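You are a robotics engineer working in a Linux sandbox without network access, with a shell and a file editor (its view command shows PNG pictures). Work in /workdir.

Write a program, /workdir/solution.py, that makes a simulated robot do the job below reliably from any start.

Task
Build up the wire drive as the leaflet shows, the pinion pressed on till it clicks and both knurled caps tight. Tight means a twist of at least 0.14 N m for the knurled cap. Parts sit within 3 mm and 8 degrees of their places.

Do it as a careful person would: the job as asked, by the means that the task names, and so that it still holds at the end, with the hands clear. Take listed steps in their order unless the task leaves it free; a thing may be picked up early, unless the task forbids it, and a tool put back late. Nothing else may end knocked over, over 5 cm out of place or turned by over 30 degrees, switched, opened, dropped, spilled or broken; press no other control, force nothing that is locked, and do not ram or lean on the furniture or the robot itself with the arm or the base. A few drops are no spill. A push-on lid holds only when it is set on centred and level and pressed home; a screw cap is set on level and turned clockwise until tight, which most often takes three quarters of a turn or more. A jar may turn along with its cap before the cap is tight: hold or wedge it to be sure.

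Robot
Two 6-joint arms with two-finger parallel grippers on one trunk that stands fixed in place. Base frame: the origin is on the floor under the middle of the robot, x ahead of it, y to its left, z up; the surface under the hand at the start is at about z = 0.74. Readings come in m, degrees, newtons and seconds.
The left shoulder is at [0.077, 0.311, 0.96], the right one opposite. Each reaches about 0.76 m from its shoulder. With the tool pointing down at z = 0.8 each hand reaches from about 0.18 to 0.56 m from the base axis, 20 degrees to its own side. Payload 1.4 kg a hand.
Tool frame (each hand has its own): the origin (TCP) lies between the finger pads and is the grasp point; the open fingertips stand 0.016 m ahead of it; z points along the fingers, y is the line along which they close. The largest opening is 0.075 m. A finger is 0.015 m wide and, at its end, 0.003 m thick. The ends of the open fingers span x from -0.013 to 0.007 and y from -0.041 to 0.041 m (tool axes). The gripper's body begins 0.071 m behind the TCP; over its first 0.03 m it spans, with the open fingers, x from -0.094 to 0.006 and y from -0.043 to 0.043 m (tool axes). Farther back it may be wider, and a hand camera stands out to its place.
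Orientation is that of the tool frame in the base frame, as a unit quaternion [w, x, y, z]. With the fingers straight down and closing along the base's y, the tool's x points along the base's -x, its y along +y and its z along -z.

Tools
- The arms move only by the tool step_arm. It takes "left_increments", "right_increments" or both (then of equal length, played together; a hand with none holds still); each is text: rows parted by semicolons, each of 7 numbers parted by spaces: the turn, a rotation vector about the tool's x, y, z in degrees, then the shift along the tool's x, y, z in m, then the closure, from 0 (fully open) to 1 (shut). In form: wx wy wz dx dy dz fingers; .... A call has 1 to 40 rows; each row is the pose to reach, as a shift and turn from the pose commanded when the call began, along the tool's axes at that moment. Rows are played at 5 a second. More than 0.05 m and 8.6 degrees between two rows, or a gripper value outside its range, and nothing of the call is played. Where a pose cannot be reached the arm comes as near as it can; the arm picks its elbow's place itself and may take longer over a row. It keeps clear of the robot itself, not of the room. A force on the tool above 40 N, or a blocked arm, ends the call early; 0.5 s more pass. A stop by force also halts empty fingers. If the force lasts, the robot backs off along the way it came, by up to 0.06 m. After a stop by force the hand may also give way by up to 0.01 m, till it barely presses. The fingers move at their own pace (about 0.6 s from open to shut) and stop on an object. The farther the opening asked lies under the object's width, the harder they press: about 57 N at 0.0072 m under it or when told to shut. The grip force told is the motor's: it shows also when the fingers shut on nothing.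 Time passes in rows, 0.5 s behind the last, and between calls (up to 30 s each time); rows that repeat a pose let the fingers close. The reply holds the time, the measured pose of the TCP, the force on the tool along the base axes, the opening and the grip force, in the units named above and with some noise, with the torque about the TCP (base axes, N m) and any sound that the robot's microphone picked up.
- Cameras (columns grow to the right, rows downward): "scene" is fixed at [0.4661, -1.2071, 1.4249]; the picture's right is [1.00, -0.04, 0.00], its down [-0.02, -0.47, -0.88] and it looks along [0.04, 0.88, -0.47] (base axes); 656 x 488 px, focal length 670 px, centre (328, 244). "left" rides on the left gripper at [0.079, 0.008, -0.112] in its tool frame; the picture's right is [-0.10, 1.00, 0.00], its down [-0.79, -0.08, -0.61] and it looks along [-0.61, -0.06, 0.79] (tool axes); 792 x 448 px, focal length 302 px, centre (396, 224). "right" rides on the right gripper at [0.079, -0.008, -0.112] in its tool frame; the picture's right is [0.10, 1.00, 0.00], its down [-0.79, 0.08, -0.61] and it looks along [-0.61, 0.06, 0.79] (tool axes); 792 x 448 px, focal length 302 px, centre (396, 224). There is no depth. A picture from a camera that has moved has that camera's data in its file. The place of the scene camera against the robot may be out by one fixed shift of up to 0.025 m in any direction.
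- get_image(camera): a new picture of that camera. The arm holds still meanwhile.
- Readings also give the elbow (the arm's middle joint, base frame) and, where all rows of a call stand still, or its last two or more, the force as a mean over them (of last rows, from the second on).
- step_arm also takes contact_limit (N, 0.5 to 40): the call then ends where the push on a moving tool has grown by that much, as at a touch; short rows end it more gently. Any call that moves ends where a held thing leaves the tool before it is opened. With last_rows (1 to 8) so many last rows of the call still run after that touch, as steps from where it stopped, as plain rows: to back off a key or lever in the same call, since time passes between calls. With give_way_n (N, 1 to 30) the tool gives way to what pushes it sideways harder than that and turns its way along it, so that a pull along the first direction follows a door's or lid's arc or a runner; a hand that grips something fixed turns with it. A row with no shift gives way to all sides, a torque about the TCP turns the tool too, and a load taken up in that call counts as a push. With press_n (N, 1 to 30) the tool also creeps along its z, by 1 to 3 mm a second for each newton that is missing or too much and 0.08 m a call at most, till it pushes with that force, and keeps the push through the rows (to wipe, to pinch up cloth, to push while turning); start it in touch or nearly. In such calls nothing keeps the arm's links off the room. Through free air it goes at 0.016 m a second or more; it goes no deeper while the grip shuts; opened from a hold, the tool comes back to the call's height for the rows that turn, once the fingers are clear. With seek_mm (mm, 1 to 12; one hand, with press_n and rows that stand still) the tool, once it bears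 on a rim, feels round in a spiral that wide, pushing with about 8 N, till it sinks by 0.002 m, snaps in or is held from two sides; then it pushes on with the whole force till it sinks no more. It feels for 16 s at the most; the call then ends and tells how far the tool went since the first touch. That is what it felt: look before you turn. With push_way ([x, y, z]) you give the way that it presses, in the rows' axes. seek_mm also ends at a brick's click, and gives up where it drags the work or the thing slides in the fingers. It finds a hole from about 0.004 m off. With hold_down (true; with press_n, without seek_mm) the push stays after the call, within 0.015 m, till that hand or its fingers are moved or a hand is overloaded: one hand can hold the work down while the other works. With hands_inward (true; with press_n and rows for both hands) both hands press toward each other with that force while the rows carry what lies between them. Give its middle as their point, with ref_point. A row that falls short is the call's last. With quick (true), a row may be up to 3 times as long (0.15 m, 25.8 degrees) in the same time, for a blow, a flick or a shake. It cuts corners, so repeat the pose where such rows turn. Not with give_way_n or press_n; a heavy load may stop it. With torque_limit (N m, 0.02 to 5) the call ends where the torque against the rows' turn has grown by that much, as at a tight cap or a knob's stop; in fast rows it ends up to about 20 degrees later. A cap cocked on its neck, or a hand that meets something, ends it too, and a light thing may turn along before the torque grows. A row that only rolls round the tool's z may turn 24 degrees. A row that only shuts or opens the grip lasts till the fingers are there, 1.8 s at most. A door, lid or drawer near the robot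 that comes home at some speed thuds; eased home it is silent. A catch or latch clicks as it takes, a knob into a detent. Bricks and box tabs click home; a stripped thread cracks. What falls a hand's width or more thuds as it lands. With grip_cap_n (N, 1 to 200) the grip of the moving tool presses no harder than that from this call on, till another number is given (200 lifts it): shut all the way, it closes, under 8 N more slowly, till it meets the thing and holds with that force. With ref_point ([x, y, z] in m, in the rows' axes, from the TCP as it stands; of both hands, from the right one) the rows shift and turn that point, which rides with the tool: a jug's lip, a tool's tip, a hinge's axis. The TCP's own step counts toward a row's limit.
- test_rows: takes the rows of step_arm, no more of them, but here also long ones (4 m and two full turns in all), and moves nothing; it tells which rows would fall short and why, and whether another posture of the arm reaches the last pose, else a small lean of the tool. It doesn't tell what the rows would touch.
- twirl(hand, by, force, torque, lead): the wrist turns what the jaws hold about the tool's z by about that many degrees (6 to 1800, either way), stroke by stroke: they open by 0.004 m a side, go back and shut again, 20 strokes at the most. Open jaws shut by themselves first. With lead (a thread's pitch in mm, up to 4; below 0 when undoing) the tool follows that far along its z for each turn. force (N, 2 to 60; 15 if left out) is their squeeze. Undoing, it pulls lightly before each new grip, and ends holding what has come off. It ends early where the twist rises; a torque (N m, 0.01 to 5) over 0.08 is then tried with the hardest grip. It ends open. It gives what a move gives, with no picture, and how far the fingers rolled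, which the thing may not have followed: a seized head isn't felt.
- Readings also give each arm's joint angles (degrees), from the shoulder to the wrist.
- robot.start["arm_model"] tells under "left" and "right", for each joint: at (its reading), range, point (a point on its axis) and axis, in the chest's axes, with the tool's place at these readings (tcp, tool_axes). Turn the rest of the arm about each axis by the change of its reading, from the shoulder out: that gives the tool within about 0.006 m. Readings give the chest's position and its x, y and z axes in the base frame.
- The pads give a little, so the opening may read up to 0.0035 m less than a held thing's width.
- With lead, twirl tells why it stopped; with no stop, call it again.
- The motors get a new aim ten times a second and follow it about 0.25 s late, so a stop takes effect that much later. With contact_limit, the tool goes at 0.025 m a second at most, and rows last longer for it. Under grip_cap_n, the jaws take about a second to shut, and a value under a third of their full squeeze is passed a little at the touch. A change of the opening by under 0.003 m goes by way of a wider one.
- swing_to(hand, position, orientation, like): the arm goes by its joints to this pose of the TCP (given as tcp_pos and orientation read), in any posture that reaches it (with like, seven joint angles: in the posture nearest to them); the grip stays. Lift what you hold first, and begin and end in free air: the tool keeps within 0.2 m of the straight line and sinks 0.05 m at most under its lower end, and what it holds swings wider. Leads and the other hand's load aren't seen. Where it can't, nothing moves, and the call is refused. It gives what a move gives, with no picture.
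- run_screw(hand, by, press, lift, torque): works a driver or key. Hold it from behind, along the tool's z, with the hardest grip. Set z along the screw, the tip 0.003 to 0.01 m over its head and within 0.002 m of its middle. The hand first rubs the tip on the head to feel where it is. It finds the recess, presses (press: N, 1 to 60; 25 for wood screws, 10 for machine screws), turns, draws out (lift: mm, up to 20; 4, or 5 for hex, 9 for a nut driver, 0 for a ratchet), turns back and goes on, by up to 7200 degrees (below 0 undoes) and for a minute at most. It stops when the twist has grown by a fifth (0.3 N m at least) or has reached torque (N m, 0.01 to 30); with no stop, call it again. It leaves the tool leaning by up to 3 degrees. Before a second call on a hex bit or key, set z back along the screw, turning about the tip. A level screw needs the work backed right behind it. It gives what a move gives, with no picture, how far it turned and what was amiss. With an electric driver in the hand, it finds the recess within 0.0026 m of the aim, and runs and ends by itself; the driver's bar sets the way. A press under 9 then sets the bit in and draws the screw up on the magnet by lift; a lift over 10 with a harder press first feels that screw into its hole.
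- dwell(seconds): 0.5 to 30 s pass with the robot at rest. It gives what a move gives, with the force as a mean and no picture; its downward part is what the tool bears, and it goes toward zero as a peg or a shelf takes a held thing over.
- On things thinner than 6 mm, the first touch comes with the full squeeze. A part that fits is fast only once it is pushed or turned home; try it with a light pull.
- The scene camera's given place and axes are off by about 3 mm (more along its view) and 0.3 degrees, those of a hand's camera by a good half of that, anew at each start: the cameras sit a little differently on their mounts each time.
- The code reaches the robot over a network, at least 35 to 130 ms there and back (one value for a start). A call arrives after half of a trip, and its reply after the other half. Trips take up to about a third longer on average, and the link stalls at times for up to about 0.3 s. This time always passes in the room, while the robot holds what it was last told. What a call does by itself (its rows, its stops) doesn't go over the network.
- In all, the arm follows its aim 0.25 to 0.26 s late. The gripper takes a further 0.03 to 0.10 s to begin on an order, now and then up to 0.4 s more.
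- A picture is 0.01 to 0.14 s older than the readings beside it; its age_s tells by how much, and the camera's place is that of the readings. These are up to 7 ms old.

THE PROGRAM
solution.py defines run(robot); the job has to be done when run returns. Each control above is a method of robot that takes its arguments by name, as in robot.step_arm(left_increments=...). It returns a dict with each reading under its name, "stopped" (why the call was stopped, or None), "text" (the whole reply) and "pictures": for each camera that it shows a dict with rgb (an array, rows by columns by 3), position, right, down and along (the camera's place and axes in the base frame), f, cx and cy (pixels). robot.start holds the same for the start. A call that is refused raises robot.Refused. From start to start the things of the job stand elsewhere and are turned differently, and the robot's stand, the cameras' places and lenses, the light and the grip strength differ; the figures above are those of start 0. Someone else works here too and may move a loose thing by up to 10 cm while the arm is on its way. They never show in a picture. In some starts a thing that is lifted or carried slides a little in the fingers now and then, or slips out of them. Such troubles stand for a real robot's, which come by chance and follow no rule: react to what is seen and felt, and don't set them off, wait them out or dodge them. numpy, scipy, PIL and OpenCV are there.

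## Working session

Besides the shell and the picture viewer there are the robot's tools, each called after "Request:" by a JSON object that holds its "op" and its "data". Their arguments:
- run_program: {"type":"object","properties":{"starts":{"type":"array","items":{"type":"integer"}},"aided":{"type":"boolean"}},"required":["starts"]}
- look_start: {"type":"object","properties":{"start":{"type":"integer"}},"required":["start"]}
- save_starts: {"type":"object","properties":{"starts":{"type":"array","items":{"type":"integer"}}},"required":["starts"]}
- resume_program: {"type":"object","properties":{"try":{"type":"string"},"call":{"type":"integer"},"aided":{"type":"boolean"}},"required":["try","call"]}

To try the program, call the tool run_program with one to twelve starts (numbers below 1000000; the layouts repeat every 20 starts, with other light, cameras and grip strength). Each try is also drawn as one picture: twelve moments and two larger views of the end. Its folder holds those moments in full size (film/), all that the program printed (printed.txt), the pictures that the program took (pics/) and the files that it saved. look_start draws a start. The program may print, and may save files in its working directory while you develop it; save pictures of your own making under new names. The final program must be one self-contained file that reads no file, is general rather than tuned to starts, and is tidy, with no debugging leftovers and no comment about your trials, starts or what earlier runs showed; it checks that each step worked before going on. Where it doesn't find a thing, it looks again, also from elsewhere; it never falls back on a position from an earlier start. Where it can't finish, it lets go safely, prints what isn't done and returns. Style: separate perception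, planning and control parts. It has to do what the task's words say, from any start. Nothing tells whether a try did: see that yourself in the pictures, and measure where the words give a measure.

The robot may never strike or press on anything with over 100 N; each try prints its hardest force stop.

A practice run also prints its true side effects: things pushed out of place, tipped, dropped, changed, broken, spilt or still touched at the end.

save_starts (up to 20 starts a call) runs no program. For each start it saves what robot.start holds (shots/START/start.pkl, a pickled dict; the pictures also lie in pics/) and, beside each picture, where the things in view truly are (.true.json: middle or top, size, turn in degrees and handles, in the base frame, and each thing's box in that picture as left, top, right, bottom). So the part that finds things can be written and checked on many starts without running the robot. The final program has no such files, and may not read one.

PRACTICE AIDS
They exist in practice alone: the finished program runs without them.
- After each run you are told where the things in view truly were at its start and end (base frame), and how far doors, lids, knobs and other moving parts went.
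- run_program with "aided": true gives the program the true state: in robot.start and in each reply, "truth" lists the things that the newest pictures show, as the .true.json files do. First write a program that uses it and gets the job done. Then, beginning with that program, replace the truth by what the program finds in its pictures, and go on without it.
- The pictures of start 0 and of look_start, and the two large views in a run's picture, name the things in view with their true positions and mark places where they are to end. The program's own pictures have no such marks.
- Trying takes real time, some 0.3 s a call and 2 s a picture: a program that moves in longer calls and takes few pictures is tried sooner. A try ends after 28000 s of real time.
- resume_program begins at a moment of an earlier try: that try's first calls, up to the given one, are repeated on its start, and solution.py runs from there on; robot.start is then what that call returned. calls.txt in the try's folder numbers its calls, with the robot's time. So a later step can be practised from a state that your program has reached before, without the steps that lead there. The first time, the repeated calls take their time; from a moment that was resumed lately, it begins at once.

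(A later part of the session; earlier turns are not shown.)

```bash
cd /workdir; ls; ls src; wc -l src/*.py; cat build.py; cat devlog.py
```

```text
__pycache__
_all.py
arm_fit.py
ba0.py
base.py
build.py
crop.py
dev.py
dev2.py
devlog.py
exp_fric.py
exp_seek.py
exp_survey.py
find_test.out
find_test.py
fing_fit.py
fr.py
hdata.pkl
hdata.py
intr.py
kd.pkl
kin.py
kinfit.py
kinfit2.py
kv.py
layouts.pkl
mont.py
ortho.py
part_fit.py
parts_view.py
pfit.py
pics
plate.pkl
plate2.pkl
plate2.py
plate_fit.py
runs
sdata.py
shots
show.py
sk.py
solution.py
src
src_v1
start0
sv.py
t1.py
t2.py
t3.py
t4.py
t5.py
t6.py
v
a_geometry.py
b_shape.py
c_models.py
d_fit.py
e_find.py
f_chain.py
g_plan.py
h_hand.py
i_job.py
  114 src/a_geometry.py
  164 src/b_shape.py
  178 src/c_models.py
  206 src/d_fit.py
  101 src/e_find.py
  156 src/f_chain.py
  228 src/g_plan.py
  119 src/h_hand.py
  201 src/i_job.py
 1467 total
import glob,sys
src=''.join(open(f).read() for f in sorted(glob.glob('/workdir/src/*.py')))
if 'final' in sys.argv: src=''.join(l for l in src.splitlines(True) if not l.rstrip().endswith('#D'))
else:
    src+='\n'+open('/workdir/devlog.py').read()
    for a in sys.argv[1:]: src+='\n'+open(a).read()
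compile(src,'s','exec');open('/workdir/solution.py','w').write(src)
import pickle,os,time,copy
_n=[0]
np.set_printoptions(precision=1,suppress=True,linewidth=200)
def log(*a):
    with open('log.txt','a') as f: print(*a,file=f)
def mm(v): return np.round(np.asarray(v)*1e3,1)
def mmd(a,b):
    if a is None:return ''
    s=step_between(a,b);return '[%.1f %.1f %.1f|%.1f %.1f %.1f]'%(*s[:3]*1e3,*np.degrees(s[3:]))
def extra(t):
    return ' ## '.join(l for l in t.split('\n') if "joints allow" not in l and not l.startswith(('time_s','left_','right_','chest','truth')))[:400]
def keep(hand,picture,job):
    _n[0]+=1;log('  pic',_n[0])
    pickle.dump(dict(picture=picture,side=hand.side,tool=hand.tool,mount=hand.mount,gap=hand.gap,angles=hand.angles,held=hand.held,load=hand.load and hand.load.kind.name,housing=job.calibration.housing,truth=_truth[0],
      parts=[(p.kind.name,p.frame,p in job.fitted) for p in job.loose+job.fitted]),open('k%03d.pkl'%_n[0],'wb'))
class Spy:
    def __init__(s,r): s.r=r;s.start=r.start;s.Refused=r.Refused;_truth[0]=r.start.get('truth')
    def __getattr__(s,n):
        def call(**k):
            out=getattr(s.r,n)(**k)
            if out.get('truth') is not None and n=='get_image': _truth[0]=out['truth']
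            return out
        return call
_truth=[None];_run=run
def run(robot): return _run(Spy(robot))
def truly(kind,seat):
    """true offset of the nearest part of this kind from its seat"""
    best=''
    key={'drive gear':'gear','inlet pressure arm':'inlet','outlet pressure arm':'outlet'}.get(kind.name,kind.name);d0=1
    for t in _truth[0] or ():
        if key in t['name']:
            yaw=0 if kind.is_round else wrap(t['yaw']+90)
            off={INLET_ARM:(0.0122,-0.0292,0),OUTLET_ARM:(0.0122,0.0292,0),TENSIONER:(-0.0445,0,0)}.get(kind,(0,0,0))
            p=np.array(t['centre'])+turn_z(yaw)@off-(0.52,-0.05,0.808+(0.009 if kind.rest else kind.height/2))-seat[:3,3]
            if np.linalg.norm(p[:2])<d0: d0=np.linalg.norm(p[:2]);best='TRUE %s yaw %.0f tilt %s'%(mm(p),yaw,t.get('tilt'))
    return best
```

```bash
cd /workdir; cat src/a_*.py src/b_*.py src/c_*.py
```

```text
import itertools

import cv2
import numpy as np
from scipy.spatial import ConvexHull
from scipy.spatial.transform import Rotation

MM = 1e-3
UP = np.array([0.0, 0.0, 1.0])


# ----------------------------------------------------------------------------
# Geometry. Poses are 4 x 4 matrices; lengths are in m, and angles in degrees
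# except within rotation vectors.
# ----------------------------------------------------------------------------

def unit(v):
    v = np.asarray(v, float)
    return v / np.maximum(np.linalg.norm(v, axis=-1, keepdims=True), 1e-12)


def wrap(angle):
    return (angle + 180.0) % 360.0 - 180.0


def turn(vector):
    return cv2.Rodrigues(np.asarray(vector, float))[0]


def turn_vector(matrix):
    return Rotation.from_matrix(matrix[:3, :3]).as_rotvec()


def turn_z(angle):
    return turn(UP * np.radians(angle))


def pose(position=(0.0, 0.0, 0.0), rotation=None):
    result = np.eye(4)
    result[:3, 3] = position
    if rotation is not None:
        result[:3, :3] = rotation
    return result


def level_pose(position, yaw=0.0):
    return pose(position, turn_z(yaw))


def inverse(frame):
    return pose(-frame[:3, :3].T @ frame[:3, 3], frame[:3, :3].T)


def apply(frame, points):
    return np.asarray(points, float) @ frame[:3, :3].T + frame[:3, 3]


def shifted(frame, offset):
    return pose(frame[:3, 3] + offset, frame[:3, :3])


def raised(frame, height):
    return shifted(frame, UP * height)


def turned_about(frame, point, rotation):
    return pose(point + rotation @ (frame[:3, 3] - point), rotation @ frame[:3, :3])


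def nudged(frame, step):
    """The frame after a small shift and turn along its own axes."""
    return frame @ pose(step[:3], turn(step[3:]))


def step_between(first, second):
    relative = inverse(first) @ second
    return np.r_[relative[:3, 3], turn_vector(relative)]


def distance_between(first, second):
    """How far two poses lie apart: a length and an angle."""
    step = step_between(first, second)
    return np.linalg.norm(step[:3]), np.degrees(np.linalg.norm(step[3:]))


def blend(first, second, share):
    return nudged(first, share * step_between(first, second))


def yaw_of(frame):
    return np.degrees(np.arctan2(frame[1, 0] - frame[0, 1], frame[0, 0] + frame[1, 1]))


def lean_of(frame):
    return np.degrees(np.arccos(np.clip(frame[2, 2], -1.0, 1.0)))


def spread(shift_mm, turn_deg):
    """Covariance of a pose along its own axes."""
    return np.diag(np.r_[np.ones(3) * shift_mm * MM, np.radians(np.ones(3) * turn_deg)] ** 2)


def carrier(relative):
    """Turns a small step of one frame into that of a frame fixed to it at `relative`."""
    back = relative[:3, :3].T
    x, y, z = relative[:3, 3]
    lever = np.array([[0, z, -y], [-z, 0, x], [y, -x, 0]])
    return np.block([[back, back @ lever], [np.zeros((3, 3)), back]])


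def carried(covariance, relative):
    return carrier(relative) @ covariance @ carrier(relative).T


# ----------------------------------------------------------------------------
# Shapes: convex solids, for hiding and collisions, and the edges they show.
# Their figures are given in mm.
# ----------------------------------------------------------------------------

class Shape:
    """An edge sample is a point on the axis of a rounded edge. It shows while the cosine
    between its outward direction and the direction to the eye lies within its range."""

    SPACING = 1.6
    OUTLINE, CREASE, NOOK, PAINT = (-0.72, 0.72), (-0.72, 1.1), (0.72, 1.1), (0.1, 1.1)

    def __init__(self):
        self.solids, self.rows = [], []

    def solid(self, corners):
        corners = np.asarray(corners, float) * MM
        hull = ConvexHull(corners)
        middle = (corners.min(0) + corners.max(0)) / 2
        self.solids.append((np.unique(np.round(hull.equations, 7), axis=0), middle,
                            np.linalg.norm(corners - middle, axis=1).max(), corners))
        return self

    @staticmethod
    def creases(hull):
        """Each edge of a hull: its two corners, its outward direction and the sine of half its bend."""
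        normals = {}
        for face, plane in zip(hull.simplices, hull.equations):
            for pair in itertools.combinations(sorted(face), 2):
                normals.setdefault(pair, []).append(plane[:3])
        edges = [(i, j, a + b, np.linalg.norm(a - b) / 2) for (i, j), (a, b) in sorted(normals.items())]
        return [edge for edge in edges if edge[3] > 0.15]

    def samples(self, points, tangents, outward, radius, shows):
        count = len(points)
        full = [np.broadcast_to(a, (count, 3)) for a in (np.asarray(points) * MM, unit(tangents), unit(outward))]
        rest = np.tile([radius * MM, *shows, len(self.solids) - 1], (count, 1))
        self.rows.append(np.hstack(full + [rest]))

    def line(self, start, end, outward, shows, radius=0.0):
        start, end = np.asarray(start, float), np.asarray(end, float)
        count = max(1, round(np.linalg.norm(end - start) / self.SPACING))
        shares = (np.arange(count)[:, None] + 0.5) / count
        self.samples(start + shares * (end - start), end - start, outward, radius, shows)
        return self

    @staticmethod
    def spokes(axis, count):
        first = unit(np.cross(axis, [1, 0, 0] if abs(axis[0]) < 0.9 else [0, 1, 0]))
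        angles = np.arange(count)[:, None] * 2 * np.pi / count
        return np.cos(angles) * first + np.sin(angles) * np.cross(axis, first)

    def ring(self, middle, radius, shows, outward=0.0, axis=UP, rounding=0.0, upward=1.0):
        spokes = self.spokes(axis, max(16, 4 * round(2 * np.pi * radius / self.SPACING / 4)))
        self.samples(middle + spokes * radius, np.cross(axis, spokes),
                     outward * spokes + upward * axis, rounding, shows)
        return self

    def rod(self, start, end, radius, rounding=0.0, foot=OUTLINE, head=OUTLINE, sides=True):
        start, end = np.asarray(start, float), np.asarray(end, float)
        axis = unit(end - start)
        spokes = self.spokes(axis, 12) * radius
        self.solid(np.vstack([start + spokes, end + spokes]))
        for spoke in self.spokes(axis, 4) if sides else ():
            self.line(start + axis * rounding, end - axis * rounding, spoke, (-0.7071, 0.7071), radius)
        if head:
            self.ring(end - axis * rounding, radius - rounding, head, 1.0, axis, rounding)
        if foot == self.NOOK:
            self.ring(start, radius, foot, 1.0, axis)
        elif foot:
            self.ring(start + axis * rounding, radius - rounding, foot, 1.0, axis, rounding, -1.0)
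        return self

    def pin(self, x, y, radius, low, high, rounding=0.0, **ends):
        return self.rod((x, y, low), (x, y, high), radius, rounding, **ends)

    def block(self, corners, rounding=0.0, creases=False, bare=lambda middle: False):
        """The convex hull of the corners, grown by the rounding. `bare` leaves edges out."""
        corners = np.asarray(corners, float)
        self.solid(corners + rounding * np.sign(corners - corners.mean(0)))
        for i, j, outward, sine in self.creases(ConvexHull(corners)):
            if not bare((corners[i] + corners[j]) / 2):
                self.line(corners[i], corners[j], outward, (-sine, 1.1 if creases else sine), rounding)
        return self

    def prism(self, outline, low, high, **options):
        return self.block([(x, y, z) for z in (low, high) for x, y in outline], **options)

    def box(self, x, y, z, rounding=0.0, **options):
        core = [(low + rounding, high - rounding) for low, high in (x, y, z)]
        return self.block(list(itertools.product(*core)), rounding, **options)

    def mass(self, x, y, z):
        """A box whose edges are not looked for."""
        return self.solid(list(itertools.product(x, y, z)))

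    def slot(self, x, y, z):
        corners = np.array([(x[0], y[0], z), (x[1], y[0], z), (x[1], y[1], z), (x[0], y[1], z)])
        for a, b in zip(corners, np.roll(corners, -1, 0)):
            self.line(a, b, UP, self.PAINT)
        return self

    @staticmethod
    def skin(corners, spacing):
        """Points spread over the faces of a hull."""
        points = []
        for a, b, c in corners[ConvexHull(corners).simplices]:
            count = 1 + int(np.linalg.norm([b - a, c - a, c - b], axis=1).max() / spacing)
            u, v = np.triu_indices(count + 1)
            points.append(a + (np.outer(v - u, b - a) + np.outer(u, c - a)) / count)
        points = np.vstack(points)
        return np.vstack([corners, points[np.unique(np.round(points / spacing), axis=0, return_index=True)[1]]])

    def done(self, spacing=4):
        self.cloud = np.vstack([self.skin(solid[3], spacing * MM) for solid in self.solids])
        rows = np.vstack(self.rows) if self.rows else np.zeros((0, 13))
        self.points, self.tangents, self.outward = rows[:, 0:3], rows[:, 3:6], rows[:, 6:9]
        self.radius, self.least, self.most, self.owner = rows[:, 9:13].T
        self.corners = np.vstack([solid[3] for solid in self.solids])
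        self.middle = (self.corners.min(0) + self.corners.max(0)) / 2
        self.size = np.linalg.norm(self.corners - self.middle, axis=1).max()
        return self

    def edges(self, eye):
        """Each sample's point as seen from the eye, and whether it faces the eye."""
        sight = eye - self.points
        sight -= self.tangents * np.sum(sight * self.tangents, axis=1, keepdims=True)
        reach = np.linalg.norm(sight, axis=1, keepdims=True)
        sight /= reach
        facing = np.sum(sight * self.outward, axis=1)
        side = np.cross(self.tangents, sight)
        side *= np.where(np.sum(side * self.outward, axis=1) < 0, -1.0, 1.0)[:, None]
        radius = self.radius[:, None]
        return self.points + radius * unit(side + sight * radius / reach), (facing > self.least) & (facing <= self.most)

    def hides(self, eye, points, margin=-0.3 * MM, owner=None):
        """Which points lie behind this shape, grown by the margin."""
        hidden = np.zeros(len(points), bool)
        rays = points - eye
        lengths = np.linalg.norm(rays, axis=1)
        for index, (planes, middle, size, _) in enumerate(self.solids):
            along = rays @ (middle - eye) / lengths
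            near = np.sum((middle - eye) ** 2) - along ** 2 < (size + abs(margin)) ** 2
            near = np.flatnonzero(near & ~hidden if owner is None else near & ~hidden & (owner != index))
            if len(near):
                rate = rays[near] @ planes[:, :3].T
                rate[np.abs(rate) < 1e-12] = 1e-12
                meets = (margin - planes[:, :3] @ eye - planes[:, 3]) / rate
                enters = np.where(rate < 0, meets, 0.0).max(1)
                leaves = np.where(rate > 0, meets, np.inf).min(1)
                hidden[near] = (enters < leaves) & (enters < 1 - 0.5 * MM / lengths[near])
        return hidden

    def gap(self, points):
        """Roughly the least distance of the points from this shape; below 0 if one lies within."""
        return min((points @ planes[:, :3].T + planes[:, 3]).max(1).min() for planes, *_ in self.solids)

    def meets(self, here, other, there):
        """Whether this shape and another overlap by more than a millimetre."""
        if np.linalg.norm(apply(here, self.middle) - apply(there, other.middle)) > self.size + other.size:
            return False
        return other.gap(apply(inverse(there) @ here, self.cloud)) < -1 * MM


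# ----------------------------------------------------------------------------
# Models of the housing, the hand and the parts. The housing's origin lies on
# its plate between the two studs, x to the back and y to the inlet; a part's
# origin lies under its bore or body, with the axes that it has when fitted.
# ----------------------------------------------------------------------------

PLATE_HEIGHT = 68 * MM
HOLDER_HEIGHT = 17.5 * MM
BENCH = -PLATE_HEIGHT
FULL_OPENING = 75 * MM


def housing_shape():
    front, back, half, thickness, corner = -37.6, 72.7, 107.7, 10.0, 7
    shape = Shape().mass((front, back), (-half, half), (0, -thickness))
    for start, end, outward in (((front, corner - half), (front, half - corner), (-1, 0)),
                                ((back, corner - half), (back, half - corner), (1, 0)),
                                ((front + corner, -half), (back - corner, -half), (0, -1)),
                                ((front + corner, half), (back - corner, half), (0, 1))):
        shape.line((*start, -0.3), (*end, -0.3), (*outward, 1), Shape.OUTLINE, 0.3)
        shape.line((*start, -thickness), (*end, -thickness), (*outward, -1), Shape.OUTLINE, 0.3)
    shape.slot((15.4, 22.2), (-7.2, 7.2), 0).slot((15.5, 22.1), (84.8, 99.2), 0)
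    shape.pin(-14, 0, 3.9, 0, 14.9, 2.8, foot=Shape.NOOK)
    for side in (1, -1):
        shape.pin(0, side * 32, 4.9, 0, 23.9, 2.8, foot=Shape.NOOK).pin(0, side * 32, 4, 23.9, 29.7, 2.8, foot=None)
        shape.pin(-10, side * 68, 8, 0, 15, foot=Shape.NOOK, head=None)
        shape.pin(-10, side * 68, 4, 15, 35.6, 2.8, foot=Shape.NOOK)
        shape.pin(52, side * 13, 3.9, 0, 30.6, 2.8, foot=Shape.NOOK)
        shape.mass((front, back), (side * 102, side * 108), (-68, -thickness))
        shape.mass((front, back), (side * 108, side * 128), (-68, -60))
    shape.rod((18.8, -57, 16.7), (18.8, -123.7, 16.7), 2.5, 0.3).mass((8, 30), (-102, -82), (0, 26))
    return shape.mass((-38, 45), (-28, 28), (-62, -thickness)).mass((45, 125), (-27, 27), (-68, -12)).done(20)


def finger_shape(side):
    """One finger, its inner face at y = 0. A section: z, back and front x, inner y, thickness there."""
    sections = ((15.5, -6.6, 5.3, 0, 3, 3), (-12.4, -29.6, 6.3, 0.6, 5, 7.1),
                (-36, -51, 7, 2.2, 8, 16.2), (-57, -75, 7, 2.2, 22, 27))
    rings = [np.array([(back, side * inner, z), (front, side * inner, z),
                       (back, side * thin, z), (front, side * thick, z)])
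             for z, back, front, inner, thin, thick in sections]
    shape = Shape()
    for low, high in zip(rings, rings[1:]):
        shape.solid(np.vstack([low, high]))
        if high[0, 2] > -40:
            shape.line(low[3], high[3], (1, side, 0.3), Shape.OUTLINE)
        if high[0, 2] > -20:
            shape.line(low[0], high[0], (-1, -side, 0.5), Shape.OUTLINE)
            shape.line(low[0], low[1], (0, -side, 1), Shape.OUTLINE).line(low[1], low[3], (1, 0, 1), Shape.OUTLINE)
    return shape.mass((-94, 7), (0, side * 27), (-57, -68)).done(3.5)


HOUSING = housing_shape()
FINGERS = {side: finger_shape(side) for side in (1, -1)}
PALM = Shape().mass((-94, 7), (-55, 55), (-100, -61)).done(7)
WRIST = Shape().pin(-44, 0, 36, -205, -100, head=None, foot=None, sides=False).mass(
    (68, 108), (-24, 24), (-140, -100)).mass((-10, 80), (-18, 18), (-140, -118)).done(8)
HOLDER = Shape().mass((-17, 17), (-31, 31), (-17.5, 0)).done(20)


def fingers_at(tool, opening):
    return [(shape, tool @ pose((0, side * opening / 2, 0))) for side, shape in FINGERS.items()]


def hand_cloud(opening):
    fingers = [apply(frame, shape.cloud) for shape, frame in fingers_at(np.eye(4), opening)]
    return np.vstack(fingers + [PALM.cloud, WRIST.cloud])


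def finger_pair(opening):
    """The outlines of both fingers as one shape, in the tool's frame."""
    shape = Shape().mass((-94, 7), (-55, 55), (-100, -57))
    for side, finger in FINGERS.items():
        shape.rows += [rows + np.r_[0, side * opening / 2, np.zeros(10), 1] for rows in finger.rows]
    return shape.done(50)


def pressure_arm_shape(side):
    def joined(middle):
        return abs(middle[1] - side * 26) < 0.5 or abs(middle[1]) < 6 or middle[0] < -16

    def on_seam(middle):
        return abs(middle[2] - 21) < 0.1

    x, y = -17.6, side * 19.4
    shape = Shape().pin(0, 0, 8.2, 0, 33, 0.3).ring((0, 0, 33), 4.5, Shape.PAINT)
    shape.pin(x, y, 6.7, 0, 9.2, head=None).pin(x, y, 15, 9.2, 20.7, 0.3)
    shape.pin(x, y, 7.4, 20.7, 33, foot=Shape.NOOK, head=None).ring((x, y, 33), 3.7, Shape.PAINT)
    shape.prism([(a, side * b) for a, b in ((6.3, 5), (1.6, 26), (-19.3, 26), (-18.7, 12.6), (-6.5, 5.2))],
                22.2, 33, creases=True, bare=joined)
    shape.prism([(a, side * b) for a, b in ((1.6, 26), (-19.3, 26), (-12, 49.8), (-0.4, 49.8))],
                22.2, 33, creases=True, bare=lambda middle: abs(middle[1] - side * 26) < 0.5)
    shape.box((-12, -0.4), sorted((side * 45.7, side * 66.5)), (0, 21), creases=True, bare=on_seam)
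    prong = ((66.5, 21), (66.5, 33), (61, 33), (59.1, 30.2), (59.1, 21))
    return shape.block([(a, side * b, z) for a in (-12, -0.4) for b, z in prong], creases=True, bare=on_seam).done()


def guide_shape(half):
    body = Shape().box((-6, 6), (-half, half), (0, 24.7), 1.0)
    return body.box((-3, 3), (-6.8, 6.8), (-7, 0), bare=lambda middle: middle[2] > -1).done()


def toothed_shape(radius, height):
    disc = Shape().pin(0, 0, radius, 0, height, head=None, foot=None)
    return disc.ring((0, 0, height), radius - 0.1, Shape.OUTLINE, 1).ring((0, 0, 0), radius - 0.1, Shape.OUTLINE, 1, upward=-1)


class Hold:
    """A way to grip a part (mm): the point between the pads, the hand's yaws in the part's frame,
    the width gripped, and how much wider the jaws may open."""

    def __init__(self, middle, yaws, width, play=16, cost=0.0):
        self.middle, self.yaws, self.cost = np.array(middle) * MM, yaws, cost
        self.width, self.play = width * MM, play * MM


class Kind:
    """A kind of part. `spots` tells what shows at some points on and around it, `entry` how far
    over its seat it meets its pin or slot, and `rest` how far over the bench it stands."""

    def __init__(self, name, shape, spots, holds, entry, is_round=False, rest=0.0):
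        self.name, self.shape, self.holds, self.is_round = name, shape, holds, is_round
        self.spots = {stuff: np.array(points) * MM for stuff, points in spots.items()}
        self.entry, self.rest = entry * MM, rest
        self.height = shape.corners[:, 2].max()


def circle(radius, z, count=8):
    return [(x, y, z) for x, y, _ in Shape.spokes(UP, count) * radius]


def pressure_arm(name, side):
    steel = [(0, 7, 33), (-6, 12, 33), (-4, 20, 33), (-12, 26, 33), (-4, 30, 33), (-10, 35, 33), (-6, 46, 33),
             (-6, 63, 33), (-27, 19, 21), (-24, 27, 21), (-24, 11, 21), (0, -6, 33)]
    around = [(15, 0), (0, -15), (-16, -8), (-40, 19), (-34, 36), (-20, 50), (-6, 74), (8, 56), (9, 35), (12, 18)]
    spots = {"steel": [(x, side * y, z) for x, y, z in steel], "bench": [(x, side * y, 0) for x, y in around]}
    holds = [Hold((-3.5, side * 21.6, 29.5), [0, 180], 59.7, 3.5, 6),
             Hold((-11, side * 19.4, 29.5), [side * -78, side * 102], 27.5),
             Hold((-8.5, side * 9.4, 29.5), [side * 42, side * -138], 41.8, 12, 3)]
    return Kind(name, pressure_arm_shape(side), spots, holds, 31)


def guide(name, half, stuff):
    spots = {stuff: [(x, y, z) for x in (-3, 3) for y in (-7, 0, 7) for z in (8, 22)],
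             "wood": [(x, y, 0) for x, y in ((-12, 0), (12, 0), (0, -17), (0, 17))]}
    holds = [Hold((0, 0, 18), [0, 180], 2 * half), Hold((0, 0, 22), [0, 180], 2 * half, cost=3),
             Hold((0, 0, 18), [90, -90], 12)]
    return Kind(name, guide_shape(half), spots, holds, 7, rest=HOLDER_HEIGHT)


PINION = Kind("pinion", toothed_shape(14.65, 8.5).pin(0, 0, 9, 8.5, 19.7, foot=None, head=None)
              .ring((0, 0, 20.85), 8, Shape.PAINT).done(),
              {"steel": circle(4, 21, 4) + circle(11, 8.5), "bench": circle(21, 0)},
              [Hold((0, 0, 17), [0], 18)], 14, True)
GEAR = Kind("drive gear", toothed_shape(21.93, 8.9).pin(0, 0, 9.15, 8.9, 22, 1.2, foot=Shape.NOOK)
            .ring((0, 0, 22), 5.05, Shape.PAINT).done(), {"cream": circle(16, 9, 12), "bench": circle(28, 0)},
            [Hold((0, 0, 17.5), [0], 18)], 29.5, True)
ROLL = Kind("feed roll", Shape().pin(0, 0, 18.55, -0.3, 12, 1.5).ring((0, 0, 12), 12.8, Shape.PAINT)
            .ring((0, 0, 12), 15.9, Shape.PAINT).ring((0, 0, 11.4), 9.3, Shape.PAINT).done(),
            {"orange": circle(14.5, 12, 12), "bench": circle(25, 0)}, [Hold((0, 0, 8.5), [0], 37, 14)], 13, True)
CAP = Kind("knurled cap", Shape().pin(0, 0, 13, -0.1, 15.7, 0.2, head=Shape.CREASE).done(),
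           {"black": circle(9, 15, 6) + circle(9, 4, 6), "bench": circle(19, 0)}, [Hold((0, 0, 10), [0], 26)], 7.5, True)
BLUE_GUIDE, BRASS_GUIDE = guide("blue wire guide", 9.9, "blue"), guide("brass wire guide", 10.9, "brass")
INLET_ARM, OUTLET_ARM = pressure_arm("inlet pressure arm", 1), pressure_arm("outlet pressure arm", -1)
TENSIONER = Kind("tensioner", Shape().pin(0, 0, 8, 0, 21.3, 0.3).ring((0, 0, 21.3), 4.2, Shape.PAINT)
                 .rod((8, 0, 10.7), (64.2, 0, 10.7), 2.9, foot=None, head=None)
                 .rod((64.2, 0, 10.7), (96.4, 0, 10.7), 10.75, 2.5).done(),
                 {"red": [(x, y, 13) for x in (84, 92) for y in (-5, 5)],
                  "steel": [(x, 0, 11) for x in (-4, 4, 16, 28, 40, 52)],
                  "bench": [(x, y, 0) for x, y in ((-15, 0), (20, -11), (20, 11), (45, -11), (45, 11), (105, 0))]},
                 [Hold((34, 0, 11), [0, 180], 6), Hold((0, 0, 14), range(-60, 61, 10), 16, cost=8)], 21)

# The leaflet's steps: a kind of part, and where its origin sits on the housing (mm).
STEPS = [(PINION, (-14, 0, 0)), (GEAR, (0, 32, 0)), (GEAR, (0, -32, 0)), (ROLL, (0, 32, 9)), (ROLL, (0, -32, 9)),
         (BLUE_GUIDE, (18.8, 92, 0)), (BRASS_GUIDE, (18.8, 0, 0)), (CAP, (0, 32, 22)), (CAP, (0, -32, 22)),
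         (INLET_ARM, (52, 13, 0)), (OUTLET_ARM, (52, -13, 0)), (TENSIONER, (-10, 68, 15)), (TENSIONER, (-10, -68, 15))]
```

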